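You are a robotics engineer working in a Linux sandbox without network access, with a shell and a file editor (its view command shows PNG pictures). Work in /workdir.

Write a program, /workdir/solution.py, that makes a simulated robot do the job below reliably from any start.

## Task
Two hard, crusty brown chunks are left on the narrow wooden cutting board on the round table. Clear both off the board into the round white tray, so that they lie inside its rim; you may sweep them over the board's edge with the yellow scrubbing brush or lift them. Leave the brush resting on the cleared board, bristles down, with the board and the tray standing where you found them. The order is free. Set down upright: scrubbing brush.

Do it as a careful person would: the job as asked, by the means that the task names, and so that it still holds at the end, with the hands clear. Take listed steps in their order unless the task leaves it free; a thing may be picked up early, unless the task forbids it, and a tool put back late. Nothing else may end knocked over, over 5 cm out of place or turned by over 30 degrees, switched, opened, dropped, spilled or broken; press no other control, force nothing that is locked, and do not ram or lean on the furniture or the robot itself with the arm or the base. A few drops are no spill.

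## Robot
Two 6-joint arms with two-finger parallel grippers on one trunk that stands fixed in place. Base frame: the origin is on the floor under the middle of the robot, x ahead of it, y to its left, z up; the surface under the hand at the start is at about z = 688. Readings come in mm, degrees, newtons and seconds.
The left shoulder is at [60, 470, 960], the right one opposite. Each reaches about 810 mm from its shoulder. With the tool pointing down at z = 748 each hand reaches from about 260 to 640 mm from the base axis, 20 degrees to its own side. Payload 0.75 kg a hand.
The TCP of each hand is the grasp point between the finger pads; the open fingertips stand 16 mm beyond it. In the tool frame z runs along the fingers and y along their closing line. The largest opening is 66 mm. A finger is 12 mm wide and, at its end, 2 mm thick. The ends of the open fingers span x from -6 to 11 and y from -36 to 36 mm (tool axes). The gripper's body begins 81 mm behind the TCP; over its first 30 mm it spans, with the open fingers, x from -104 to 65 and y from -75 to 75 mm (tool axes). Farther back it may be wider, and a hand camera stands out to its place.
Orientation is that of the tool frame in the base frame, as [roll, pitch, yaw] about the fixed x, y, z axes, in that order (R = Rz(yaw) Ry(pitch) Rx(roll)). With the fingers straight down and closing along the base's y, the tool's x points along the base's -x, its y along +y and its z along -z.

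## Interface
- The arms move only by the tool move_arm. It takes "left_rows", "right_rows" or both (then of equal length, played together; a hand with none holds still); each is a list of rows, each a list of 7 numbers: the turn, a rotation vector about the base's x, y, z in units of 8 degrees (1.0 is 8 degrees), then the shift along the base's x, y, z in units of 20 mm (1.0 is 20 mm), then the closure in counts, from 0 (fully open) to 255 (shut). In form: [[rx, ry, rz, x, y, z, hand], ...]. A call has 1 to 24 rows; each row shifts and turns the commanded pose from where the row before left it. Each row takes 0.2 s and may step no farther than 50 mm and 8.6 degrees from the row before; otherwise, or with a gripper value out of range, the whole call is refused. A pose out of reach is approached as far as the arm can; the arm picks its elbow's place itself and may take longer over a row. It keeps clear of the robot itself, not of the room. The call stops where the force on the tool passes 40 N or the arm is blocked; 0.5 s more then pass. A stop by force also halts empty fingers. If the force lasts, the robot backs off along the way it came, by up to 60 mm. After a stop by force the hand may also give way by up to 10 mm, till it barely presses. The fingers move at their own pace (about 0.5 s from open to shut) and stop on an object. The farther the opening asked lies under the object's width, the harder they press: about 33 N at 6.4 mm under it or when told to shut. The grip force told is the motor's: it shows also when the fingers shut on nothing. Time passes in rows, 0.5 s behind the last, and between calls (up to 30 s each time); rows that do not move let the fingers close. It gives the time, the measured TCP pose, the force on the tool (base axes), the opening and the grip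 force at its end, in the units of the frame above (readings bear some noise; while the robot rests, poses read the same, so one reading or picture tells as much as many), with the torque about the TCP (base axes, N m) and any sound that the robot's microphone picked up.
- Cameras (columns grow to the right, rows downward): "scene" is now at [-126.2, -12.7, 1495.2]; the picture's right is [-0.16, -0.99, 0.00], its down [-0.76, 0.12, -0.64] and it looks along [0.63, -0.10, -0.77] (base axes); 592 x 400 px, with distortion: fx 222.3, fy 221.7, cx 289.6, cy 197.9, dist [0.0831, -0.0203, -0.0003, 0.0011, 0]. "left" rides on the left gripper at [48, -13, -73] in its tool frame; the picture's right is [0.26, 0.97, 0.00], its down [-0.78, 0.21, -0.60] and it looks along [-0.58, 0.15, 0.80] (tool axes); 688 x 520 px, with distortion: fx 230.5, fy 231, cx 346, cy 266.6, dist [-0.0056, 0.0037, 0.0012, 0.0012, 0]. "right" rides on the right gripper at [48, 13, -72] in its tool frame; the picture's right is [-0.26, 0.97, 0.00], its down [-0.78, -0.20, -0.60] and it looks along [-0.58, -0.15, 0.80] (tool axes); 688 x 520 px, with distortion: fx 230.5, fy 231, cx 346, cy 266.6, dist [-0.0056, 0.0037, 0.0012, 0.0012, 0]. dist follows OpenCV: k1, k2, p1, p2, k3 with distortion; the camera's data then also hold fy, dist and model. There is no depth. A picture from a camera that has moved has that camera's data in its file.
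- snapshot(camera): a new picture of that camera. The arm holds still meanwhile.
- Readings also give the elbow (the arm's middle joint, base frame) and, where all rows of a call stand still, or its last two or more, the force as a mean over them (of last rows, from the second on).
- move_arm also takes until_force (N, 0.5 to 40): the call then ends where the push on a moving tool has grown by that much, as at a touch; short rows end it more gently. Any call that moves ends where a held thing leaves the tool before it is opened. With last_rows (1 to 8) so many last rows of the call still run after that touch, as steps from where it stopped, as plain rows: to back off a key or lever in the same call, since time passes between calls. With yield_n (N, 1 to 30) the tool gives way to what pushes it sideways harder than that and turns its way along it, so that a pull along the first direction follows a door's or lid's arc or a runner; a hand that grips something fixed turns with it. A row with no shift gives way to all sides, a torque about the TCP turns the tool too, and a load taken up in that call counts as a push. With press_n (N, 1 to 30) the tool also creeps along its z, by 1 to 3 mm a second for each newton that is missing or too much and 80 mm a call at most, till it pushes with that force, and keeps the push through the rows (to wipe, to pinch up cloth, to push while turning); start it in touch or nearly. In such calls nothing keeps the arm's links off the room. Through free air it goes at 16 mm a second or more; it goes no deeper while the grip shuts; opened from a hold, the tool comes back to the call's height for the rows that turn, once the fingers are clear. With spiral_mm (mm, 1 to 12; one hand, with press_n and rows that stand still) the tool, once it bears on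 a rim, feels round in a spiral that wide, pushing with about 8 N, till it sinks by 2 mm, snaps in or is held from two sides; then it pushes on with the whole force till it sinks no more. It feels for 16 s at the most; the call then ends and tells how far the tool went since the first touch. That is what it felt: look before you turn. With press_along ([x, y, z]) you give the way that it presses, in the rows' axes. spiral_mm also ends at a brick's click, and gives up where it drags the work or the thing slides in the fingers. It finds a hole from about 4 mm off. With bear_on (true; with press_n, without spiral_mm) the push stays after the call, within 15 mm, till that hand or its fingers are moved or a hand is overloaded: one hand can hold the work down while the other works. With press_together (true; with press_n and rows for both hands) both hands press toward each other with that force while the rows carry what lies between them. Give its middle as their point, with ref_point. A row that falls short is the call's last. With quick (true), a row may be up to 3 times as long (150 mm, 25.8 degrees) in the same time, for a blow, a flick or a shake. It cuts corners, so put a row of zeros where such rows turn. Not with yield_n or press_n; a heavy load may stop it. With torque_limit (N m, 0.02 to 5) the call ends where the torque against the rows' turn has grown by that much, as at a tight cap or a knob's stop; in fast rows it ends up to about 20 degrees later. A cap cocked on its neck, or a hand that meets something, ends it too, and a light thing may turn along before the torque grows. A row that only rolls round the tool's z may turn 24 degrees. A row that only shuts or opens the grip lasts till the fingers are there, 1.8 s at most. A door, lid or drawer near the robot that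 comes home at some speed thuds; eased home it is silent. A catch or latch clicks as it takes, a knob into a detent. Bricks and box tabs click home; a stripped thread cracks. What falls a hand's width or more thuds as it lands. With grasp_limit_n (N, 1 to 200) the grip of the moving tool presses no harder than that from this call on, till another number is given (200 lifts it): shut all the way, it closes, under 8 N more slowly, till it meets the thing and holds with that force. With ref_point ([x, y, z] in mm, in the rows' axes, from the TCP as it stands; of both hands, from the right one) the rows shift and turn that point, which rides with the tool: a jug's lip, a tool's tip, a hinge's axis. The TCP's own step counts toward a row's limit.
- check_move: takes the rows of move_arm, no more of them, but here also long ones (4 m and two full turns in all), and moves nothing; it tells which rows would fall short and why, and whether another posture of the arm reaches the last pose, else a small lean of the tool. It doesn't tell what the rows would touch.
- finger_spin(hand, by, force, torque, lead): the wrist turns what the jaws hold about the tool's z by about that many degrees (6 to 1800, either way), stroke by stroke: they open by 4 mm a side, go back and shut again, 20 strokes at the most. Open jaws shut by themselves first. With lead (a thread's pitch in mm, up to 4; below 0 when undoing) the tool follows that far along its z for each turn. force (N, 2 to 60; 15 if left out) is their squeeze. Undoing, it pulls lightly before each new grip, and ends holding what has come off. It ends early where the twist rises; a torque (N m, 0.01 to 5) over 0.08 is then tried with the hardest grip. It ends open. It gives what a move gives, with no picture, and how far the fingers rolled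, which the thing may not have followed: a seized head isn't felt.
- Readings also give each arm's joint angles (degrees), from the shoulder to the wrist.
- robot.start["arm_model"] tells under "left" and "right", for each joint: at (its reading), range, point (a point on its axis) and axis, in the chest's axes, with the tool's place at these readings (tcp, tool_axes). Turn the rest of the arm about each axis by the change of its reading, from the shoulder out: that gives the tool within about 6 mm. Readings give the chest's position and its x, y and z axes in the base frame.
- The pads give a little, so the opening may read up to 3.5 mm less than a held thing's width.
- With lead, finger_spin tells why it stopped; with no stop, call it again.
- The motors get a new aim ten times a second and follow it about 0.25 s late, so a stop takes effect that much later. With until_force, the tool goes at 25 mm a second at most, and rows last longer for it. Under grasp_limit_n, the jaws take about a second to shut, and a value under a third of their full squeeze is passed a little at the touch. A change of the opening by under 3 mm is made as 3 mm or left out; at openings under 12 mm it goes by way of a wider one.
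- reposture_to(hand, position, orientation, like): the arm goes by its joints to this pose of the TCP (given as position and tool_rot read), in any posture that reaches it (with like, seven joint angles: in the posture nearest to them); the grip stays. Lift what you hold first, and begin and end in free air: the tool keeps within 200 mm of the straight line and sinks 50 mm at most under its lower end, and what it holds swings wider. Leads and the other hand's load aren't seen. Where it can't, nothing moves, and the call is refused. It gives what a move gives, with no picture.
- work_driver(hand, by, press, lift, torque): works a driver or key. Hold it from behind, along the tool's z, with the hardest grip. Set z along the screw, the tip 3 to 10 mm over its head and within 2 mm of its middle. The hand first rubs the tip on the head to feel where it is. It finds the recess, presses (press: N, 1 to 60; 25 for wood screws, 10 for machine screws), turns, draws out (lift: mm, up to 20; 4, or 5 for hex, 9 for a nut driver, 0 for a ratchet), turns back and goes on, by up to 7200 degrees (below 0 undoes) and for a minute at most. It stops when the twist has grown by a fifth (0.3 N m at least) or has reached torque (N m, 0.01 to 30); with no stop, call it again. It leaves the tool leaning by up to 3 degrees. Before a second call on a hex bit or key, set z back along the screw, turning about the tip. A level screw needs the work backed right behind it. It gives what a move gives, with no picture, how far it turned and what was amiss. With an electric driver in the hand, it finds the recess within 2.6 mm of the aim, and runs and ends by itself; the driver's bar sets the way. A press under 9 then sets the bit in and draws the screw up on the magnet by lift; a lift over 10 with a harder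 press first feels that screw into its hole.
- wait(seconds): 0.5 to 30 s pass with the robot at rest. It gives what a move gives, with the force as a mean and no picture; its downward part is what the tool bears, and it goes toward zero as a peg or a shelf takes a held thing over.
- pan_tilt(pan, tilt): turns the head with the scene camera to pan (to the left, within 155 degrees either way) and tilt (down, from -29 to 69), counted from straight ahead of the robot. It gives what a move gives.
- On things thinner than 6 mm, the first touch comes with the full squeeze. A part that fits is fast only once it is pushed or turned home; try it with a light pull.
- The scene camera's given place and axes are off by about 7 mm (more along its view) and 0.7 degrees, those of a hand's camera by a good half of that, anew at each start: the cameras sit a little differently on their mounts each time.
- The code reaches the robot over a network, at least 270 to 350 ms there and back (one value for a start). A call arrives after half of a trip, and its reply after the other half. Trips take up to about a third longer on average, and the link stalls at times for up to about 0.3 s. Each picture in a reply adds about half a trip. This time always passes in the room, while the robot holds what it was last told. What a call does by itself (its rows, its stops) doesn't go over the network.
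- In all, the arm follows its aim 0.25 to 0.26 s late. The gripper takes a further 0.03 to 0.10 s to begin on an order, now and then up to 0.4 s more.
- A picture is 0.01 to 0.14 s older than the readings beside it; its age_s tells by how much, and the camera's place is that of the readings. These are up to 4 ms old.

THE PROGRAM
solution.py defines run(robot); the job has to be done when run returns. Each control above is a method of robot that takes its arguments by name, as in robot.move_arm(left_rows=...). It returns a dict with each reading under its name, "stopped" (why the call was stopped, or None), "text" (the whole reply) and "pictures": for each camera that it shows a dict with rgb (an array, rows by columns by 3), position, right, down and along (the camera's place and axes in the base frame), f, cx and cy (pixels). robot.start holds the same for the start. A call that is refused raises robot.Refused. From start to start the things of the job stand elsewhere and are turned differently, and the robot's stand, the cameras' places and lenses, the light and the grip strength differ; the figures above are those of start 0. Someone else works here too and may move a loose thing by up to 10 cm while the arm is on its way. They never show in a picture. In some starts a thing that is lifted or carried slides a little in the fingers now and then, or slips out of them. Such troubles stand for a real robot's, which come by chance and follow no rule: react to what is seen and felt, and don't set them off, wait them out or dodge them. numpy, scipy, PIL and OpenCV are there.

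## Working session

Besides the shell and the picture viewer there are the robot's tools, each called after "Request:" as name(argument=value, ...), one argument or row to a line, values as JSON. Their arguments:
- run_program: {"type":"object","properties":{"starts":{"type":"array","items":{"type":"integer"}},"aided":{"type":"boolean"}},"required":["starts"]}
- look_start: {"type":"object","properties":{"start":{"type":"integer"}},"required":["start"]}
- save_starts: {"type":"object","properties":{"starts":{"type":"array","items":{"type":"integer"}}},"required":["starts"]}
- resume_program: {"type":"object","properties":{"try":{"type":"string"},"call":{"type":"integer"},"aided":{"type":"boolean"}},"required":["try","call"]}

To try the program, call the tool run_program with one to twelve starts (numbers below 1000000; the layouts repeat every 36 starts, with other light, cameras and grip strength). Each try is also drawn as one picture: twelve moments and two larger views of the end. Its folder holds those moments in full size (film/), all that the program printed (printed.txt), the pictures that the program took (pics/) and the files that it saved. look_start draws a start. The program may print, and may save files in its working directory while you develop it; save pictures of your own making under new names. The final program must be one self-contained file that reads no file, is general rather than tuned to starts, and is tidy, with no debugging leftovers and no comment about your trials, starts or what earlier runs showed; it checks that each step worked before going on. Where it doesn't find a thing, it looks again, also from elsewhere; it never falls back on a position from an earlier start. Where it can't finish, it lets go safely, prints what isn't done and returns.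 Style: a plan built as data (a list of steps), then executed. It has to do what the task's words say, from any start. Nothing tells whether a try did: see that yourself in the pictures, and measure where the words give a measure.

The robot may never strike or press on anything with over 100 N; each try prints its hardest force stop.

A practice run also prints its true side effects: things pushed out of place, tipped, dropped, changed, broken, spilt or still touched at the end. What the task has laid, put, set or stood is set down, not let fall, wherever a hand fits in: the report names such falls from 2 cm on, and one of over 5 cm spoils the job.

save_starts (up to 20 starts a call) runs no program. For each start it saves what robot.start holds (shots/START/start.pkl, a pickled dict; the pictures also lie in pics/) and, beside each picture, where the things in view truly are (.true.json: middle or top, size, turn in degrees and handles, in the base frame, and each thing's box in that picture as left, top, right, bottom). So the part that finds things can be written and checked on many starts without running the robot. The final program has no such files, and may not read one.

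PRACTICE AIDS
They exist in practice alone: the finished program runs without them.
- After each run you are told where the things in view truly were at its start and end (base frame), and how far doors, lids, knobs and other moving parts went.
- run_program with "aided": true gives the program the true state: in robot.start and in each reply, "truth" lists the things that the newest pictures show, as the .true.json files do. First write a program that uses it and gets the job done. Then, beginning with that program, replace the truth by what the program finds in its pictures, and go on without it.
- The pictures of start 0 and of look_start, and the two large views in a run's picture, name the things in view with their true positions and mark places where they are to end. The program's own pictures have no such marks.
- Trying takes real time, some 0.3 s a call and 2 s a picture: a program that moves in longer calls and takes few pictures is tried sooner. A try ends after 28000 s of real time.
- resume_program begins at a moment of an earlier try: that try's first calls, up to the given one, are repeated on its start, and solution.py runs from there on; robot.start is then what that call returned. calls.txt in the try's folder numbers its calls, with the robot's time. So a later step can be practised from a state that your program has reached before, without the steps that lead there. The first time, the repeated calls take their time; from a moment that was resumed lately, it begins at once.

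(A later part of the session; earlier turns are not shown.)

```bash
cd /workdir && wc -l core.py && cat core.py
```

```text
1165 core.py
"""Lift two chunks off the cutting board into the tray, then stand the brush on the board.

The right arm does the work. Its readings are some millimetres and degrees off, so every picture of its camera is
placed by the pattern of the tablecloth, and the camera is placed on the hand by the fingertips that it sees.
Things are found by colour and fitted by their outlines. Lengths are in mm, angles in degrees.
"""
import copy
import itertools
from dataclasses import dataclass, replace

import cv2
import numpy as np
from scipy.optimize import least_squares
from scipy.spatial.transform import Rotation

UP = np.array([0.0, 0.0, 1.0])
ROUGH_HEIGHT = 688.0  # of the table; the pictures give the true one

PLACES = {"chunk": "in the tray", "brush": "on the board"}  # in the order of the work

# The things: length, width, height. A chunk may rest on any of its faces.
CHUNK_COUNT = 2
CHUNK_SIZES = ((70, 50, 35), (70, 35, 50), (50, 35, 70))
CHUNK_GRIP_DEPTH = 8
BOARD_SIZE = (260, 100, 13)
TRAY_SIZE = (260, 260, 52)
TRAY_RADIUS, TRAY_FLAT_RADIUS, TRAY_FLOOR = 130, 100, 6
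BRUSH_SIZE = (163, 63, 84)
BRUSH_GRIP, HANDLE_WIDTH = (-3, 0, 70), 24

# The arm. A pace is the most that a row shifts and turns.
OPEN, SHUT = 0, 255
SINKING_DROOP, RISING_DROOP = -0.4, 1.8  # how far the shoulder hangs beyond its command, by the way that it last went
SINK_STEP, BEARING_LAG, BLOCKED_LAG = 5, 8, 14  # a hand that stays above its command bears on something
TOUCH_FORCE, GRIP_FORCES = 4, {"chunk": 10, "brush": 25}  # N; a chunk crumbles in a hard grip
ROW_UNITS = np.repeat([8.0, 20.0], 3)
FREE_PACE, CARRY_PACE, NEAR_PACE, SLOW_PACE = (32, 7), (16, 4), (12, 4), (7, 3)

# Looking. Viewpoints are as in Job.viewpoint; a pass is a pixel size, a search range and the error scales to fit with.
VIEWPOINTS = ((9, 220, 270, -3), (-4, 190, 310, 0), (-19, 150, 250, 14))
OTHER_VIEWPOINTS = ((-12, 250, 300, -6), (3, 110, 230, 12), (15, 150, 240, 10))
MAP_PASSES = ((2.5, 55, (12, 4, 2)), (1.5, 12, (2, 1)), (1.0, 4, (0.7,)))
LOOK_PASSES = ((2.0, 30, (12, 4, 2)), (1.0, 5, (2, 1)))
# How far a guessed pose may be off: three turns, three shifts.
SHIFTING, SLIDING, TUMBLING = (0, 0, 0, 20, 20, 0), (0, 0, 15, 20, 20, 0), (15, 15, 15, 20, 20, 10)

CLEARANCES = {"chunk": 30, "brush": 24}  # under a thing that is carried; it may slide down in the fingers
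ROUNDS = 20  # how often the plan is built anew, at the most


# ---- Geometry


def turn(vector):
    """Rotation matrix of a rotation vector in degrees."""
    return cv2.Rodrigues(np.radians(np.asarray(vector, float)))[0]


def turn_vector(matrix):
    return Rotation.from_matrix(matrix).as_rotvec(degrees=True)


def way(angle):
    """Level unit vector at a compass angle."""
    return turn(angle * UP)[:, 0]


def bearing(vector):
    return np.degrees(np.arctan2(vector[1], vector[0]))


def level(vector):
    return np.asarray(vector, float) * [1, 1, 0]


def wrap(angle, period=360.0):
    return (angle + period / 2) % period - period / 2


def ramp(value, start, end):
    return np.clip((value - start) / (end - start), 0, 1)


@dataclass(frozen=True)
class Pose:
    p: np.ndarray
    R: np.ndarray

    def __matmul__(self, other):
        return Pose(self.p + self.R @ other.p, self.R @ other.R)

    def inverse(self):
        return Pose(-self.R.T @ self.p, self.R.T)

    def place(self, points):
        return points @ self.R.T + self.p

    def shifted(self, shift):
        return Pose(self.p + shift, self.R)

    def at_height(self, height):
        return Pose(level(self.p) + height * UP, self.R)

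    def changed(self, step):
        """Turned about its own origin by step[:3] and shifted by step[3:]."""
        return Pose(self.p + step[3:6], turn(step[:3]) @ self.R)

    def step_to(self, other):
        return np.r_[turn_vector(other.R @ self.R.T), other.p - self.p]

    @property
    def yaw(self):
        return bearing(self.R[:, 0])

    @property
    def tilt(self):
        return np.degrees(np.arccos(np.clip(self.R[2, 2], -1, 1)))


class View:
    """A picture, the pose of its camera, and how much each pixel looks like each thing."""

    def __init__(self, picture):
        self.rgb = picture["rgb"]
        self.focal = np.array([picture["f"], picture["fy"]])
        self.middle = np.array([picture["cx"], picture["cy"]])
        self.dist = np.array(picture["dist"], float)
        axes = np.array([picture["right"], picture["down"], picture["along"]]).T
        self.pose = Pose(np.array(picture["position"], float), Rotation.from_matrix(axes).as_matrix())
        self.smooth = cv2.GaussianBlur(self.rgb.astype(np.float32), (0, 0), 0.8) + 3
        self.ink = np.log(self.smooth[..., 1:] + 17)
        self.hidden = np.zeros(self.rgb.shape[:2], bool)
        self.cues = {}

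    def classify(self, white):
        """Colour cues from 0 to 1 (NaN where hidden); white is the tray's colour in this camera."""
        red, green, blue = cv2.split(np.log(self.smooth / white).astype(np.float32))
        redness, yellowness = red - green, green - blue
        hue = redness - 0.42 * yellowness
        brown, tan = ramp(hue, 0.14, 0.20) * ramp(hue, 0.42, 0.33), ramp(hue, 0.0, 0.05) * ramp(hue, 0.20, 0.14)
        cues = {
            "chunk": brown * ramp(yellowness, 0.2, 0.3) * ramp(green, -0.4, -0.6),
            "board": tan * ramp(yellowness, 0.24, 0.34) * ramp(green, -0.05, -0.25),
            "brush": ramp(hue, -0.02, -0.09) * ramp(yellowness, 0.45, 0.62),
            "tray": ramp(abs(redness), 0.16, 0.10) * ramp(yellowness, 0.10, 0.05) * ramp(green, -1.2, -0.9),
            "flower": ramp(hue, 0.35, 0.45) * ramp(green, -2.2, -1.9),
            "cloth": ramp(red - blue, 0.0, 0.06) * ramp(red, -1.2, -1.0),
        }
        self.cues = {name: np.where(self.hidden, np.float32("nan"), cue) for name, cue in cues.items()}

    def depth(self, points):
        return (points - self.pose.p) @ self.pose.R[:, 2]

    def project(self, points):
        local = (points - self.pose.p) @ self.pose.R
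        depth = np.maximum(local[..., 2], 1e-3)
        x, y = np.clip(local[..., 0] / depth, -9, 9), np.clip(local[..., 1] / depth, -9, 9)
        k1, k2, p1, p2, _ = self.dist
        r2 = np.minimum(x * x + y * y, 4.0)
        gain = 1 + r2 * (k1 + r2 * k2)
        bent = [x * gain + 2 * p1 * x * y + p2 * (r2 + 2 * x * x), y * gain + p1 * (r2 + 2 * y * y) + 2 * p2 * x * y]
        return np.stack(bent, -1) * self.focal + self.middle

    def sample(self, image, points, outside=np.nan):
        return sample(image, self.project(points), outside)

    def silhouette(self, parts):
        mask = np.zeros(self.rgb.shape[:2], np.uint8)
        for part in parts:
            cv2.fillConvexPoly(mask, cv2.convexHull(self.project(part).astype(np.int32)), 1)
        return mask


def sample(image, pixels, outside=np.nan):
    pixels = pixels.astype(np.float32)
    return cv2.remap(image, pixels[..., 0], pixels[..., 1], cv2.INTER_LINEAR, borderValue=(outside,) * 4)


def level_grid(middle, half, step):
    offsets = np.arange(-half, half + step / 2, step)
    x, y = np.meshgrid(offsets, offsets)
    return np.dstack([x, y, 0 * x]) + middle


def softened(errors, scale):
    """Residuals whose squares sum to a Cauchy cost."""
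    size = np.linalg.norm(errors, axis=1, keepdims=True) + 1e-9
    return (errors / size * np.sqrt(np.log1p((size / scale) ** 2))).ravel()


# ---- Placing the cameras by the pattern of the tablecloth


def match_cloth(first, second, middle, step, reach, half=10):
    """Patches of cloth seen in both views: rays of the first, pixels of the second."""
    grid = level_grid(middle, 340, step)
    one, two = (cv2.GaussianBlur(view.sample(view.ink, grid, 0), (0, 0), 0.8) for view in (first, second))
    cloth, flower = (np.nan_to_num(first.sample(first.cues[name], grid)) for name in ("cloth", "flower"))
    usable = (cv2.blur(cloth, (2 * half + 1,) * 2) > 0.9) & (cv2.blur(flower, (4 * half,) * 2) > 0.03)
    span = int(reach / step)
    edge = half + span
    mask = np.pad(usable[edge:-edge, edge:-edge], edge).astype(np.uint8)
    corners = cv2.goodFeaturesToTrack(one[..., 1].copy(), 400, 0.01, 0.8 * half, mask=mask, blockSize=9)
    here, there = [], []
    for u, v in [] if corners is None else corners[:, 0].astype(int):
        patch = one[v - half:v + half + 1, u - half:u + half + 1]
        fit = cv2.matchTemplate(two[v - edge:v + edge + 1, u - edge:u + edge + 1], patch, cv2.TM_CCOEFF_NORMED)
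        _, best, _, (i, j) = cv2.minMaxLoc(fit)
        if best > 0.8 and 0 < min(i, j) and max(i, j) < 2 * span:
            shift = [i - span + summit(*fit[j, i - 1:i + 2]), j - span + summit(*fit[j - 1:j + 2, i]), 0]
            here.append(grid[v, u])
            there.append(grid[v, u] + step * np.array(shift))
    rays = (np.reshape(here, (-1, 3)) - first.pose.p) @ first.pose.R
    return first, second, rays, second.project(np.reshape(there, (-1, 3)))


def summit(before, at, after):
    """Where the parabola through three even samples peaks."""
    return (before - after) / (2 * (before + after - 2 * at) - 1e-9)


def align_views(doubts, pairs, middle, height_doubt, passes):
    """Move the views in doubts (view: degrees, mm) till each pair agrees on the cloth.

    Returns the cloth's height and the number of patches that agree.
    """
    views = list(doubts)
    guesses = [view.pose for view in views]
    spread = np.r_[np.repeat([doubts[view] for view in views], 3), height_doubt]

    def errors(x):
        steps = x * spread
        for i, view in enumerate(views):
            view.pose = guesses[i].changed(steps[6 * i:6 * i + 6])
        found = []
        for first, second, rays, pixels in matches:
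            rays = rays @ first.pose.R.T
            points = first.pose.p + rays * (middle[2] + steps[-1] - first.pose.p[2]) / rays[:, 2:]
            found.append(second.project(points) - pixels)
        return np.vstack(found)

    x = np.zeros(len(spread))
    for step, reach, scales in passes:
        plane = middle + x[-1] * height_doubt * UP
        matches = [match_cloth(first, second, plane, step, reach) for first, second in pairs]
        for scale in scales:
            x = least_squares(lambda x: np.r_[softened(errors(x), scale), x], x, max_nfev=25).x
        agreeing = int(np.sum(np.linalg.norm(errors(x), axis=1) < 1.2))
    return middle[2] + x[-1] * height_doubt, agreeing


# ---- Fitting shapes to the pictures


def outline(view, parts, pose):
    """Points on the outline of a shape made of convex parts: in its own frame, as pixels, and outward normals."""
    if min(view.depth(pose.place(part)).min() for part in parts) < 10:
        return np.zeros((0, 3)), np.zeros((0, 2)), np.zeros((0, 2))
    flats = [view.project(pose.place(part)).astype(np.float32) for part in parts]
    hulls = [cv2.convexHull(flat, returnPoints=False)[:, 0] for flat in flats]
    points, pixels, normals = [], [], []
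    for k, (part, flat, hull) in enumerate(zip(parts, flats, hulls)):
        others = [flats[m][hulls[m]] for m in range(len(parts)) if m != k]
        along = np.roll(flat[hull], -1, axis=0) - flat[hull]
        lengths = np.linalg.norm(along, axis=1) + 1e-6
        ends = np.cumsum(lengths)
        marks = np.arange(1.0, ends[-1], max(4.0, ends[-1] / 150))
        side = np.searchsorted(ends, marks)
        left = ((ends[side] - marks) / lengths[side])[:, None]
        on_edge = left * part[hull[side]] + (1 - left) * part[np.roll(hull, -1)[side]]
        seen = view.project(pose.place(on_edge))
        free = [all(cv2.pointPolygonTest(other, tuple(pixel), True) < 0.5 for other in others) for pixel in seen]
        points.append(on_edge[free])
        pixels.append(seen[free])
        normals.append((along[side, ::-1] * [1, -1] / lengths[side, None])[free])
    return np.vstack(points), np.vstack(pixels), np.vstack(normals)


def find_edges(view, cue, parts, pose, reach):
    """Where the cue ends, within reach (pixels) across the outline. Also counts the outline points in sight."""
    points, pixels, normals = outline(view, parts, pose)
    if not len(points):
        return view, points, normals, pixels, 0
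    width = 3 if reach < 8 else 5
    offsets = np.arange(-reach - width, reach + width) + 0.5
    profile = sample(view.cues[cue], pixels[:, None] + normals[:, None] * offsets[:, None])
    means = np.lib.stride_tricks.sliding_window_view(profile, width, axis=1).mean(axis=2)
    drop = means[:, :-width] - means[:, width:]
    in_sight = np.isfinite(drop[:, reach])
    drop = np.nan_to_num(drop)
    best = 1 + np.argmax((drop * (1 - 0.3 * np.linspace(-1, 1, 2 * reach + 1) ** 2))[:, 1:-1], axis=1)
    rows = np.arange(len(best))
    offset = best - reach + np.clip(summit(*(drop[rows, best + k] for k in (-1, 0, 1))), -0.5, 0.5)
    good = in_sight & (drop[rows, best] > 0.4)
    return view, points[good], normals[good], (pixels + normals * offset[:, None])[good], int(in_sight.sum())


def fit_shape(views, cue, parts, guess, doubt, reaches, size_doubt=0.0):
    """Fit a shape to its outlines. Returns its pose, the share of the outline that the pictures bear out, and
    how many times its size it appears."""
    def posed(x):
        pose = guess.changed(x[:6] * doubt)
        return Pose(pose.p, pose.R * (1 + x[6] * size_doubt))

    def errors(x):
        pose = posed(x)
        return np.concatenate([np.sum((view.project(pose.place(points)) - found) * normals, axis=1)
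                               for view, points, normals, found, _ in edges])

    x = np.zeros(7)
    for reach in reaches:
        edges = [find_edges(view, cue, parts, posed(x), reach) for view in views]
        x = least_squares(lambda x: np.r_[softened(errors(x)[:, None], reach / 3), x], x, max_nfev=12).x
    support = np.sum(abs(errors(x)) < 0.63 * reaches[-1]) / max(30, sum(edge[-1] for edge in edges))
    return guess.changed(x[:6] * doubt), support, 1 + x[6] * size_doubt


def rounded_box(size, radius):
    signs = np.array(list(itertools.product((-1, 1), repeat=3)))
    inner = np.array(size) / 2 - radius
    return np.vstack([signs * (inner + radius * axis) for axis in np.eye(3)])


def circle(radius, height):
    return np.array([radius * way(angle) + height * UP for angle in range(0, 360, 10)])


def brush_shape():
    """The plate that holds the bristles, and the handle above it; the pointed end lies along +x."""
    edge = [(-76, 16), (-70, 20), (36, 30), (52, 27), (68, 16), (79, 3)]
    plate = [(x, side * y, z) for x, y in edge for side in (-1, 1) for z in (26, 36)]
    arch = [(-73, 36), (-73, 62), (-66, 76), (-54, 82), (24, 84), (40, 79), (52, 62), (60, 36)]
    handle = [(x * pull, side * y, z - drop) for x, z in arch for side in (-1, 1)
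              for y, pull, drop in ((7, 1.0, 0), (13, 0.92, 7))]
    return [np.array(plate, float), np.array(handle, float)]


def finger_shape(length):
    """The last millimetres of the two open fingers, in the tool's frame."""
    return [np.array([(x, side * y, 16 - back) for back in (0, length)
< truncated lines 343-861 >
...ken from above all the same."""
    if thing.kind == "brush":
        frame, best_lean, span = Pose(np.array(BRUSH_GRIP, float), np.eye(3)), 14, 100
        options = itertools.product(range(2, 57, 6), (0, 8, -8, 15, -15, 22, -22, 29, -29), (0, -18, -36))
    else:
        upright = turn([0, np.degrees(np.arctan2(thing.pose.R[2, 0], thing.pose.R[2, 2])), 0])
        half = thing.size[2] / 2
        point = half * UP + (half * upright[2, 2] - CHUNK_GRIP_DEPTH) * upright[:, 2]
        frame, best_lean, span = Pose(point, upright), 20, 40
        options = itertools.product(range(-30, 34, 5), (0,), (0, 12, -12))
    return [(strain((abs(lean - best_lean), 0, 100), (abs(cant), 0, 50), (abs(along), 0, span)),
             frame @ Pose(along * way(flip), tool_axes(flip, lean, cant)))
            for lean, cant, along in options for flip in (0, 180)]


class Planner:
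    """Finds a grip, a goal and a route that the hand has room for and the arm reaches with bent joints."""

    def __init__(self, table, hand):
        self.table, self.hand = table, hand

    def transfer(self, thing):
        """The easiest transfer that the arm can follow, or None."""
        for transfer in self.transfers(thing)[:60]:
            down = [hover(transfer.grasp), transfer.grasp.shifted(-8 * UP)]
            across = [pose @ transfer.grip for pose in self.route(thing, transfer.goal)]
            if self.hand.can_follow(down + across + [transfer.release.shifted(-12 * UP)]):
                return transfer
        return None

    def transfers(self, thing):
        """Each grip with its two best goals, the easiest first."""
        goals = self.tray_goals(thing) if thing.kind == "chunk" else self.board_goals(thing)
        body = self.hand.shape[self.hand.shape[:, 2] < -60]
        found = []
        for grip_cost, grip in grips(thing):
            grasp = thing.pose @ grip
            grip_cost += self.awkwardness(grasp, thing) + strain((thing.distance(grasp.place(body)), 8, -2))
            if grip_cost < np.inf:
                found += cheapest((grip_cost + cost + self.awkwardness(goal @ grip, thing), Transfer(thing, grip, goal))
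                                  for cost, goal in goals if self.faces_away(goal @ grip))[:2]
        return [transfer for _, transfer in cheapest(found)]

    def faces_away(self, tool):
        return abs(wrap(heading(tool) - self.hand.outward(tool.p))) < 135

    def awkwardness(self, tool, thing):
        """The cost of a pose of the open hand. It keeps away from the back of the table, where flowers overhang."""
        table, hand = self.table, self.hand
        if not self.faces_away(tool):
            return np.inf
        points = tool.place(hand.shape)
        past_tray = (points - table.tray.pose.p) @ way(bearing(table.tray.pose.p - table.board.pose.p))
        return strain((hand.slack(tool), 36, 6), (hand.bend(tool), 10, 3), (table.room(points, thing), 4, -4),
                      (past_tray.max(), 28, 70))

    def is_free(self, thing, footprint):
        loose = [other for other in self.table.others(thing) if other.kind in PLACES]
        return not any(overlap(footprint, other.corners()) for other in loose)

    def tray_goals(self, chunk):
        """Places on the tray's flat floor, each with its cost; best off the middle, to leave room for the other chunk.

        Tipping the chunk a little lets the hand lean more than it could where it took it. One that was found leaning
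        may have to be set down on an edge.
        """
        middle = self.table.tray.pose.p + TRAY_FLOOR * UP
        outward = self.hand.outward(middle)
        side = way(outward + 90) * (1 if wrap(self.hand.outward(chunk.pose.p) - outward) > 0 else -1)
        lying = replace(chunk, size=CHUNK_SIZES[0])
        tips = range(0, 16, 5) if chunk.pose.tilt < 8 else range(-75, 76, 15)
        goals = []
        offsets = (0, 20, -20, 40, -40, 55, -55, 70, -70)
        for back, across, flip in itertools.product(range(12, 70, 10), offsets, (0, 180)):
            spot = Pose(middle - back * way(outward) + across * side, turn((outward + flip) * UP))
            radius = np.linalg.norm(lying.corners(spot) - middle, axis=1).max()
            cost = strain((radius, TRAY_FLAT_RADIUS, TRAY_FLAT_RADIUS + 15), (abs(across), 40, -1), (across < 0, 0, 20))
            if cost < np.inf and self.is_free(chunk, lying.corners(spot, (8, 8))):
                goals += [(cost + abs(wrap(tip, 90)) / 50, chunk.tipped(spot, tip * way(outward - 90))) for tip in tips]
        return goals

    def board_goals(self, brush):
        """The middle of the board, lengthwise either way round; best the way that follows the tray's curve."""
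        board, tray = self.table.board.pose, self.table.tray.pose.p
        goals = [Pose(board.p + BOARD_SIZE[2] * UP, turn((board.yaw + flip) * UP)) for flip in (0, 180)]
        swing = wrap(bearing(board.p - tray) - bearing(brush.pose.p - tray))
        return [(abs(wrap(goal.yaw - brush.pose.yaw - swing)) / 2000, goal) for goal in goals
                if self.is_free(brush, brush.corners(goal, (8, 8)))]

    def route(self, thing, goal):
        """Poses of a thing on its way to above the goal: a chunk goes over the tray's rim, the brush round it."""
        start, tray = thing.pose, self.table.tray
        over = thing.kind == "chunk" or tray.covers(start.p, -10)
        height = tray.pose.p[2] + (TRAY_SIZE[2] if over else BOARD_SIZE[2]) + CLEARANCES[thing.kind]

        def raised(pose):
            return pose.shifted((height - thing.corners(pose)[:, 2].min()) * UP)

        poses = [start.at_height(max(raised(start).p[2], start.p[2] + 10))]
        count = 1 + int(np.linalg.norm(level(goal.p - start.p)) // (90 if over else 55))
        for share in np.arange(0, count + 1) / count:
            pose = raised(start.changed(share * start.step_to(goal)))
            away = way(bearing(pose.p - tray.pose.p))
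            while not over and share < 1 and self.distance_to_tray(thing, pose) < 22:
                pose = pose.shifted(4 * away)
            if share > 0 or np.linalg.norm(level(pose.p - start.p)) > 5:
                poses.append(pose)
        return poses

    def distance_to_tray(self, thing, pose):
        local = abs(pose.inverse().place(self.table.tray.pose.p)[:2])
        return np.linalg.norm(np.maximum(local - np.array(thing.size[:2]) / 2, 0)) - TRAY_RADIUS


class Job:
    """The steps. Each one checks its result and raises Trouble where that is not as it should be."""

    def __init__(self, robot):
        self.left, self.hand = Hand(robot, "left"), Hand(robot, "right")
        self.table = Table(robot, self.hand)
        self.planner = Planner(self.table, self.hand)
        self.map_viewpoints = itertools.cycle((VIEWPOINTS, OTHER_VIEWPOINTS))
        self.transfer = self.origin = None
        self.surveyed = False
        self.undone = ["the things have not been found"]

    @property
    def thing(self):
        return self.transfer.thing

    def make_room(self):
        """Draw both hands back, out of the head's view of the table."""
        for hand in (self.left, self.hand):
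            outward = hand.outward(hand.pose.p)
            hand.move(Pose(hand.shoulder + 230 * way(outward) + 100 * UP, tool_axes(outward)))

    def viewpoint(self, swing, short, height, lean):
        """A pose above the table: swung about the shoulder from the tray, and short of the tray's distance."""
        hand, middle = self.hand, self.table.middle
        outward = hand.outward(middle) + swing
        distance = np.linalg.norm(level(middle - hand.shoulder)) - short
        pose = Pose(hand.shoulder + distance * way(outward), tool_axes(outward, lean)).at_height(middle[2] + height)
        return pose.shifted(min(0, hand.slack(pose) - 50) * way(outward))

    def tour(self, viewpoints, look):
        views = []
        for viewpoint in viewpoints:
            self.hand.move(self.viewpoint(*viewpoint))
            views.append(look())
        return views

    def survey(self):
        """Find all things, looking again from elsewhere for any that is missing."""
        table, self.surveyed = self.table, False
        if table.maps:
            views = self.tour(VIEWPOINTS, table.look)
        else:
            self.make_room()
            table.find_roughly()
            views = self.tour(next(self.map_viewpoints), lambda: table.picture(self.hand.side))
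            table.make_map(views)
        missing = table.find_all(views)
        if missing:
            missing = table.find_all(self.tour(OTHER_VIEWPOINTS, table.look) + views[-1:])
        if missing:
            raise Trouble("not found: " + ", ".join(missing))
        self.surveyed = True
        self.undone = [f"a {kind} is not {PLACES[kind]}" for kind in PLACES for _ in table.misplaced(kind)]

    def choose(self, kind):
        """Pick a thing of this kind that is not yet in its place, and a way to take it there."""
        transfers = (self.planner.transfer(thing) for thing in self.table.misplaced(kind))
        self.transfer = next(filter(None, transfers), None)
        if not self.transfer:
            raise Trouble(f"no grip takes the {kind} to its place")

    def recheck(self):
        """Look at the thing from where the hand is and bring its pose up to date."""
        thing = self.thing
        seen = thing.refitted([self.table.look()], SLIDING, (24, 14, 8, 6))
        step = thing.pose.step_to(seen.pose)
        along, across = way(thing.pose.yaw), way(thing.pose.yaw + 90)
        if seen.support < 0.45 or abs(step[3:] @ along) > 22 or abs(step[3:] @ across) > 15 or abs(step[2]) > 15:
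            raise Trouble(f"the {thing.kind} is no longer where it was")
        if thing.kind == "brush":  # from close by, its ends do not show well
            step[3:] = step[3:] @ across * across
        thing.pose = thing.pose.changed(step)

    def approach(self):
        """Bring the open fingertips to just above the thing, by sight."""
        hand, transfer = self.hand, self.transfer
        above = hover(transfer.grasp)
        hand.rise_to(above.p[2] + 20)
        hand.move(above.shifted(25 * UP))
        hand.move(above)
        self.recheck()
        for height in (58, 42):
            hand.settle(transfer.grasp.shifted(height * UP), (8, 3, 6), tries=2)
            self.recheck()
        if not hand.settle(transfer.grasp.shifted(35 * UP), (7, 2.5, 5)):
            raise Trouble(f"the hand does not settle above the {self.thing.kind}")

    def take(self):
        hand, transfer, thing = self.hand, self.transfer, self.thing
        hand.sink(transfer.grasp, transfer.grasp.p[2])
        if hand.pose.p[2] > transfer.grasp.p[2] + 7:
            raise Trouble(f"the fingers do not get down round the {thing.kind}")
        self.recheck()
        hand.shut(GRIP_FORCES[thing.kind])
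        self.check_hold()
        self.origin = thing.pose
        grip = thing.pose.inverse() @ hand.pose
        transfer.grip = Pose(grip.p * [1, 0, 1], grip.R)

    def is_holding(self):
        return self.hand.closure == SHUT and self.hand.holds(self.transfer.width)

    def check_hold(self):
        if not self.is_holding():
            raise Trouble(f"the {self.thing.kind} is not in the grip")

    def carry(self):
        hand, transfer = self.hand, self.transfer
        for pose in self.planner.route(self.thing, transfer.goal):
            tool = pose @ transfer.grip
            hand.move(tool, CARRY_PACE)
            if hand.pose.p[2] < tool.p[2] - 5:
                hand.move(tool, CARRY_PACE)
            self.check_hold()

    def set_down(self):
        """Lower the thing till it bears on what is under it, open, and draw the hand up."""
        hand, release = self.hand, self.transfer.release
        self.table.look()
        if self.thing.kind == "brush":  # its round handle may or may not have rolled square with the fingers
            cant = np.degrees(np.arcsin(release.R[2, 1]))
            release = release.changed(np.r_[-cant / 2 * way(heading(release)), 0, 0, 0])
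        hand.settle(release.shifted(24 * UP), (5, 4, 8), tries=3)
        self.check_hold()
        if not hand.sink(release.shifted(-24 * UP), release.p[2]):
            raise Trouble(f"nothing bears the {self.thing.kind}")
        self.check_hold()
        hand.open()
        hand.rise_to(hand.pose.p[2] + 45)
        hand.move(hover(release).shifted(-30 * way(hand.outward(release.p))))

    def check_place(self, kind, left):
        """No more than so many things of this kind may still be out of their place."""
        if len(self.table.misplaced(kind)) > left:
            raise Trouble(f"the {kind} is not {PLACES[kind]}")

    def is_stranded(self):
        """Whether a thing is held away from the place where it was taken, and may still be brought back there."""
        if not (self.origin and self.is_holding()):
            return False
        return np.linalg.norm(level(self.hand.pose.p - self.origin.place(self.transfer.grip.p))) > 20

    def turn_back(self):
        """Make the place that the thing came from its goal; this is tried once."""
        self.transfer.goal, self.origin = self.origin, None
        self.thing.pose = self.hand.pose @ self.transfer.grip.inverse()

    def let_go(self):
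        """Set down whatever is held where it is, open, and rise clear of the table."""
        hand, table = self.hand, self.table
        if self.is_holding():
            hand.sink(hand.pose.at_height(table.middle[2] + 15), table.middle[2] + 70)
        if hand.gap > 10:
            hand.open()
        if table.maps:
            hand.rise_to(table.middle[2] + 150)
        hand.open()


def build_plan(job):
    """The steps that are left to do, each as a name and its arguments. Empty when the job is done."""
    if job.is_stranded():
        return [("turn_back",), ("carry",), ("set_down",), ("survey",)]
    if not job.surveyed:
        return [("let_go",), ("survey",)]
    plan = []
    for kind in PLACES:
        for left in reversed(range(len(job.table.misplaced(kind)))):
            plan += [("choose", kind), ("approach",), ("take",), ("carry",), ("set_down",),
                     ("survey",), ("check_place", kind, left)]
    return plan


def execute(job, plan, refusal):
    """Run the steps up to the first that fails; after that, nothing is taken as known."""
    try:
        for name, *arguments in plan:
            getattr(job, name)(*arguments)
    except (Trouble, refusal) as trouble:
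        print(f"Trouble in {name}: {trouble}")
        job.surveyed = False


def run(robot):
    job = Job(robot)
    for _ in range(ROUNDS):
        execute(job, build_plan(job), robot.Refused)
        if not build_plan(job):
            print("Done: both chunks lie in the tray and the brush stands on the board.")
            return
    execute(job, [("let_go",)], robot.Refused)
    print("Not done:", "; ".join(job.undone) or "the result could not be checked")
```

```bash
cd /workdir && cat mk.sh devtail.py && ls runs | tail -30
```

```text
#!/bin/bash
cd /workdir; cat core.py devtail.py > solution.py; python3 -m py_compile solution.py


# ---- development recorder
import pickle, time, traceback
_LOG = open("dev.txt", "w")
_REC = []
def _log(*a, end=""):
    _LOG.write(("" if "  off" in str(a[0]) else "\n") + " ".join(str(x) for x in a).replace("        off", "off")); _LOG.flush()
def _d(t):
    return f"{t.kind}{t.size} p{t.pose.p.round(1)} yaw {t.pose.yaw:.1f} tilt {t.pose.tilt:.0f} s {t.support:.2f}" if t else "None"
def _wrap(cls, name, after=None, before=None):
    f = getattr(cls, name)
    def g(self, *a, **k):
        if before: before(self, *a, **k)
        r = f(self, *a, **k)
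        if after: after(self, r, *a, **k)
        return r
    setattr(cls, name, g)
def _play(s, r, rows, **k):
    R = s.reading
    _log(f"   play#{_N[0]} {len(rows)} t{R['clock']} true{s.pose.p.round(1)} lag{(s.read.p - s.aim.p).round(1)} Fz{R[s.side + '_wrist_force'][2]} gap{s.gap}/{R[s.side + '_grasp_force']} {r or ''} {[l for l in R['text'].splitlines() if 'sound' in l or 'thud' in l or 'heard' in l] or ''}", end="")
_wrap(Hand, "play", _play)
_wrap(Table, "look", lambda s, r: (_log("   look err", s.hand.error.round(1), "n", _AG[-1]), _REC.append((_N[0], r.pose.p, r.pose.R))))
_wrap(Table, "make_map", lambda s, r, v: (_log("   map", s.middle.round(1), _AG[-1], s.hand.error.round(1), s.mount.p.round(1), s.white.round())))
_wrap(Table, "find_all", lambda s, r, v: _log("   found\n      " + "\n      ".join(_d(t) for t in [s.tray, s.board, s.brush, *s.chunks]), r))
_wrap(Thing, "refitted", lambda s, r, v, *a, **k: _log("   refit", _d(r), s.pose.step_to(r.pose).round(1)) if len(v) == 1 else None)
_AG = []
_av = align_views
def align_views(*a):
    r = _av(*a); _AG.append(r[1]); return r
for _n in [n for n in ("survey", "choose", "approach", "take", "carry", "set_down", "let_go", "check_place", "turn_back") if hasattr(Job, n)]:
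    _wrap(Job, _n, before=lambda s, *a, _n=_n: _log("==", _n, a or "", _d(s.thing) if _n in ("approach", "take", "carry", "set_down") else ""))
_wrap(Job, "choose", lambda s, r, t: _log("   grip", s.transfer.grip.p, s.transfer.grip.R[:, 2].round(2), "tilt", round(180 - s.transfer.grip.tilt), "goal", s.transfer.goal.p.round(), round(s.transfer.goal.yaw), "slack", round(s.hand.slack(s.transfer.grasp)), round(s.hand.slack(s.transfer.release))))
_wrap(Hand, "move", lambda s, r, g, *a, **k: _log("        off", g.step_to(s.pose).round(0)))
_N = [0]
class _Robot:
    def __init__(s, r):
        s._r = r; s.start = r.start; s.Refused = r.Refused; s.calls = [("start", {}, r.start)]
    def __getattr__(s, n):
        f = getattr(s._r, n)
        def g(**k):
            _N[0] += 1; r = f(**k); s.calls.append((n, k, r))
            if n == "check_move" and "short" in r["text"]: _log("   check:", r["text"][:130])
            return r
        return g
_run = run
_print = print
def print(*a, **k):
    if "file" not in k: _log("!!", *a)
    _print(*a, **k)
def run(robot):
    r = _Robot(robot)
    try:
        _run(r)
    finally:
        pickle.dump(r.calls, open("calls.pkl", "wb"))
016_start19
016_start20
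016_start22
016_start23
016_start24
016_start26
017_start24
018_start17
018_start19
018_start2
018_start20
018_start21
018_start25
019_start0
019_start1
019_start21
019_start25
019_start3
019_start4
020_start3
021_start10
021_start11
021_start12
021_start5
021_start6
021_start8
022_start27
022_start28
022_start29
022_start30
```

```bash
cd /workdir && sed -n 340,600p core.py
```

```text
    return [np.array([(x, side * y, 16 - back) for back in (0, length)
                      for x in (-1 - 0.183 * back, 8.5 + 0.233 * back) for y in (33, 35 + back / 3)])
            for side in (-1, 1)]


def hand_shape():
    """Points all over the open fingers, the gripper's body, its drive and its camera, in the tool's frame."""
    fingers = [finger_shape(length) for length in range(5, 80, 5)]
    body = list(itertools.product(np.linspace(-104, 65, 12), np.linspace(-75, 75, 11), [-81]))
    drive = list(itertools.product([-120], (-25, 0, 25), (-100, -140)))
    camera = list(itertools.product((36, 48, 60), (0, 13, 26), [-63]))
    return np.vstack([*itertools.chain(*fingers), body, drive, camera])


@dataclass(eq=False)
class Thing:
    """Its pose has the origin in the middle of the underside and x along the length."""
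    kind: str
    size: tuple
    pose: Pose
    support: float = 0.0

    @property
    def parts(self):
        if self.kind == "brush":
            return brush_shape()
        if self.kind == "tray":
            return [np.vstack([circle(TRAY_RADIUS, self.size[2]), circle(TRAY_RADIUS - 1, 3)])]
        if self.kind == "board":
            return [rounded_box((self.size[0] - 4, self.size[1] - 3, 3), 1) + (self.size[2] - 1.5) * UP]
        return [rounded_box(self.size, 4) + self.size[2] / 2 * UP]

    @property
    def middle(self):
        return self.pose.place(self.size[2] / 2 * UP)

    def corners(self, pose=None, grow=(0, 0)):
        """The corners of the underside, with margins along the length and the width."""
        half = np.r_[np.array(self.size[:2]) / 2 + grow, 0]
        return (pose or self.pose).place(half * [[1, 1, 0], [-1, 1, 0], [-1, -1, 0], [1, -1, 0]])

    def covers(self, point, margin=0.0):
        """Whether the point lies over this thing, at least margin inside its edge."""
        local = self.pose.inverse().place(point)[:2]
        if self.kind == "tray":
            return np.linalg.norm(local) < TRAY_RADIUS - margin
        return bool(np.all(abs(local) < np.array(self.size[:2]) / 2 - margin))

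    def distance(self, points):
        """How far the nearest of the points is above or beside this thing; of the tray only the wall counts."""
        local = self.pose.inverse().place(points)
        if self.kind == "tray":
            beside = abs(np.linalg.norm(local[:, :2], axis=1) - TRAY_RADIUS + 4) - 4
        else:
            beside = np.max(abs(local[:, :2]) - np.array(self.size[:2]) / 2, axis=1)
        return np.maximum(beside, local[:, 2] - self.size[2]).min()

    def tipped(self, spot, vector):
        """The pose of this thing at a spot, turned about its middle and standing on its lowest edge."""
        pose = spot.changed(np.r_[vector, 0, 0, 0])
        return pose.shifted((spot.p[2] - self.corners(pose)[:, 2].min()) * UP - level(pose.R[:, 2]) * self.size[2] / 2)

    def righted(self):
        """The same box, described with the most level of its narrow ways as y, and z as nearly up as can be."""
        axes, middle = self.pose.R, self.middle
        across = min(np.argsort(self.size)[:2], key=lambda axis: abs(axes[2, axis]))
        along, up = sorted({0, 1, 2} - {across}, key=lambda axis: abs(axes[2, axis]))
        y, z = axes[:, across], axes[:, up] * np.sign(axes[2, up])
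        return replace(self, size=(self.size[along], self.size[across], self.size[up]),
                       pose=Pose(middle - z * self.size[up] / 2, np.array([np.cross(y, z), y, z]).T))

    def refitted(self, views, doubt, reaches=(14, 8, 4, 4), size_doubt=0.0):
        pose, support, _ = fit_shape(views, self.kind, self.parts, self.pose, doubt, reaches, size_doubt)
        return replace(self, pose=pose, support=support)


def overlap(first, second):
    """Whether two convex footprints overlap."""
    return cv2.intersectConvexConvex(*(np.float32(corners[:, :2]) for corners in (first, second)))[0] > 1


def evidence(views, kinds, grid):
    """How much the points of a level grid look like these kinds of thing, over the views that show them."""
    layers = np.array([view.sample(sum(view.cues[kind] for kind in kinds), grid) for view in views])
    return np.float32(np.nansum(layers, axis=0) / np.maximum(np.isfinite(layers).sum(axis=0), 1))


def best_places(image, grid, length, width, count):
    """The level poses where a rectangle (with no width: a disc) covers the most evidence and has none round it."""
    step = grid[0, 1, 0] - grid[0, 0, 0]
    local = level_grid(np.zeros(3), step * round((length / 2 + 25) / step), step)
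    yaws = range(0, 180, 10) if width else [0]
    scores = []
    for yaw in yaws:
        x, y = abs(local @ way(yaw)), abs(local @ way(yaw + 90))
        outside = np.maximum(x - length / 2, y - width / 2) if width else np.hypot(x, y) - length / 2
        inner, ring = outside < 0, (outside > 5) & (outside < 17)
        scores.append(cv2.filter2D(image, -1, inner / inner.sum() - 0.6 * ring / ring.sum()))
    best, which = np.max(scores, axis=0), np.argmax(scores, axis=0)
    places = []
    while len(places) < count and best.max() > 0.25:
        at = np.unravel_index(best.argmax(), best.shape)
        places.append(Pose(grid[at], turn(yaws[which[at]] * UP)))
        best[np.linalg.norm(grid - grid[at], axis=2) < 38] = 0
    return places


def spot_tray(view):
    """Roughly where a pale disc stands among the cloth's flowers, with no knowledge of the light; or None."""
    grid = level_grid(np.array([500, 0, ROUGH_HEIGHT + 40]), 600, 6)
    red, green, blue = cv2.split(np.log(view.sample(view.smooth, grid, 3)))
    pale = np.float32((abs(red - blue) < 0.32) & (green > np.log(95)))
    flower = np.float32((red - green > 0.5) & (red - blue > 0.95) & (red > np.log(80)))
    radius = np.linalg.norm(level_grid(np.zeros(3), 252, 6), axis=2)
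    inner, ring = radius < TRAY_RADIUS - 10, (radius > TRAY_RADIUS + 15) & (radius < 250)
    disc = cv2.filter2D(pale - flower, -1, inner / inner.sum())
    score = disc + 2 * np.minimum(cv2.filter2D(flower, -1, ring / ring.sum()), 0.12)
    return level(grid.reshape(-1, 3)[score.argmax()]) if score.max() > 0.95 else None


def tray_colour(views, place):
    """The colour of the tray's inside in these views, leaving out what is hidden or burnt out."""
    grid = level_grid(level(place) + (ROUGH_HEIGHT + 45) * UP, 75, 3)
    colours = np.vstack([view.sample(np.where(view.hidden[..., None], 0, view.smooth), grid, 0).reshape(-1, 3)
                         for view in views])
    colours = colours[colours.min(axis=1) > 0.6 * np.percentile(colours.min(axis=1), 80)]
    usable = colours[colours.max(axis=1) <= max(250, np.percentile(colours.max(axis=1), 3))]
    return np.median(usable / usable[:, 1:2], axis=0) * np.median(colours[:, 1])


# ---- The arm


class Trouble(Exception):
    """A step did not work."""


def tool_axes(heading, lean=0.0, cant=0.0):
    """Fingers down and closing across the heading; their tips lean towards the heading and cant to its left."""
    return turn(heading * UP) @ turn([cant, 0, 0]) @ turn([0, -lean, 0]) @ np.diag([-1.0, 1.0, -1.0])


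class Hand:
    """One arm. Its methods take true poses; error is the step from the pose that it reads to the true one."""

    def __init__(self, robot, side):
        self.robot, self.side = robot, side
        self.reading = robot.start
        self.aim = self.read
        self.error = np.zeros(6)
        self.closure = OPEN
        model = robot.start["arm_model"][side]
        shoulder, elbow, wrist = (np.array(model["point"][joint]) for joint in (1, 3, 5))
        self.shoulder = np.array(robot.start["chest position"]) + shoulder @ np.array(robot.start["chest axes"])
        self.upper_arm, self.forearm = np.linalg.norm(elbow - shoulder), np.linalg.norm(wrist - elbow)
        self.hand_length = np.linalg.norm(model["tcp"] - wrist)
        self.shape = hand_shape()

    @property
    def read(self):
        angles = Rotation.from_euler("xyz", self.reading[self.side + "_tool_rot"], degrees=True)
        return Pose(np.array(self.reading[self.side + "_position"], float), angles.as_matrix())

    @property
    def pose(self):
        return self.read.changed(self.error)

    @property
    def gap(self):
        return self.reading[self.side + "_finger_gap"]

    @property
    def squeezes(self):
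        return self.reading[self.side + "_grasp_force"] > 2

    @property
    def lag(self):
        """How far the hand is above its command."""
        return self.read.p[2] - self.aim.p[2]

    def outward(self, point):
        return bearing(point - self.shoulder)

    def wrist(self, pose):
        return pose.p - self.hand_length * pose.R[:, 2]

    def slack(self, pose):
        """How much farther the wrist could stretch at this pose."""
        return self.upper_arm + self.forearm - np.linalg.norm(self.wrist(pose.changed(-self.error)) - self.shoulder)

    def bend(self, pose):
        """How much steeper than the forearm the hand points at this pose; a straight wrist cannot be steered."""
        pose = pose.changed(-self.error)
        span = self.wrist(pose) - self.shoulder
        length, side = np.linalg.norm(span), way(bearing(span) + 90)
        cosine = (self.forearm ** 2 + length ** 2 - self.upper_arm ** 2) / (2 * self.forearm * length)
        forearm = turn(np.degrees(np.arccos(min(cosine, 1))) * side) @ span / length
        return np.degrees(np.arctan2(np.cross(forearm, pose.R[:, 2]) @ side, forearm @ pose.R[:, 2]))

    def take_up(self, goal):
        """The pose as read, swung back by the idle travel that a move to the goal will begin with: where the shoulder
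        turns round, friction holds it till its command has gone some degrees."""
        wrist = self.wrist(self.read)
        axis = way(self.outward(wrist) + 90)
        forearm = wrist - self.reading[self.side + "_elbow"]
        per_degree = np.radians(np.cross(axis, wrist - self.shoulder)) @ forearm
        droop = (wrist - self.wrist(self.aim)) @ forearm / per_degree
        travel = (self.wrist(goal.changed(-self.error)) - wrist) @ forearm / per_degree
        idle = min(0, SINKING_DROOP - droop) if travel > 0.25 else max(0, RISING_DROOP - droop) if travel < -0.4 else 0
        swing = turn(idle * axis)
        return Pose(self.shoulder + swing @ (self.read.p - self.shoulder), swing @ self.read.R)

    def rows(self, start, goals, pace):
        rows = []
        for goal in goals:
            goal = goal.changed(-self.error)
            step = start.step_to(goal)
            count = max(1, int(np.ceil(max(np.linalg.norm(step[3:]) / pace[0], np.linalg.norm(step[:3]) / pace[1]))))
            rows += [[*map(float, step / count / ROW_UNITS), self.closure]] * count
            start = goal
        return rows

    def can_follow(self, goals):
        rows = self.rows(self.read, goals, (1000, 180))
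        return "short" not in self.robot.check_move(**{self.side + "_rows": rows})["text"]

    def play(self, rows, **options):
        """Run rows, keep track of the commanded pose, and tell why they were stopped, if they were."""
        for first in range(0, len(rows), 24):
            batch, lead = rows[first:first + 24], self.read.step_to(self.aim)
            self.reading = self.robot.move_arm(**{self.side + "_rows": batch}, **options)
            if self.reading["stopped"]:
                self.aim = self.read
                return self.reading["stopped"]
            if "out of reach" in self.reading["text"]:
                self.aim = self.read.changed(lead)
                return "out of reach"
            for row in batch:
                self.aim = self.aim.changed(np.array(row[:6]) * ROW_UNITS)
        return None

    def move(self, goal, pace=FREE_PACE):
        """Shift the command by what is missing, so that the sag of the soft joints is made up for."""
        stopped = self.play(self.rows(self.take_up(goal), [self.pose], FREE_PACE) + self.rows(self.read, [goal], pace))
        if stopped:
            raise Trouble(f"the {self.side} arm was stopped ({stopped})")

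    def rise_to(self, height):
        if self.pose.p[2] < height - 8:
            self.move(self.pose.at_height(height), NEAR_PACE)

    def settle(self, goal, tolerance, pace=NEAR_PACE, tries=4):
        """Move till the tool is within the tolerance (along, across and above its heading), and tell if it is."""
        axes = turn(bearing(goal.R[:, 1]) * UP - 90 * UP)
        for _ in range(tries):
            self.move(goal, pace)
            step = self.pose.step_to(goal)
            if np.all(abs(step[3:] @ axes) < tolerance) and np.linalg.norm(step[:3]) < 3:
                return True
        return False
```

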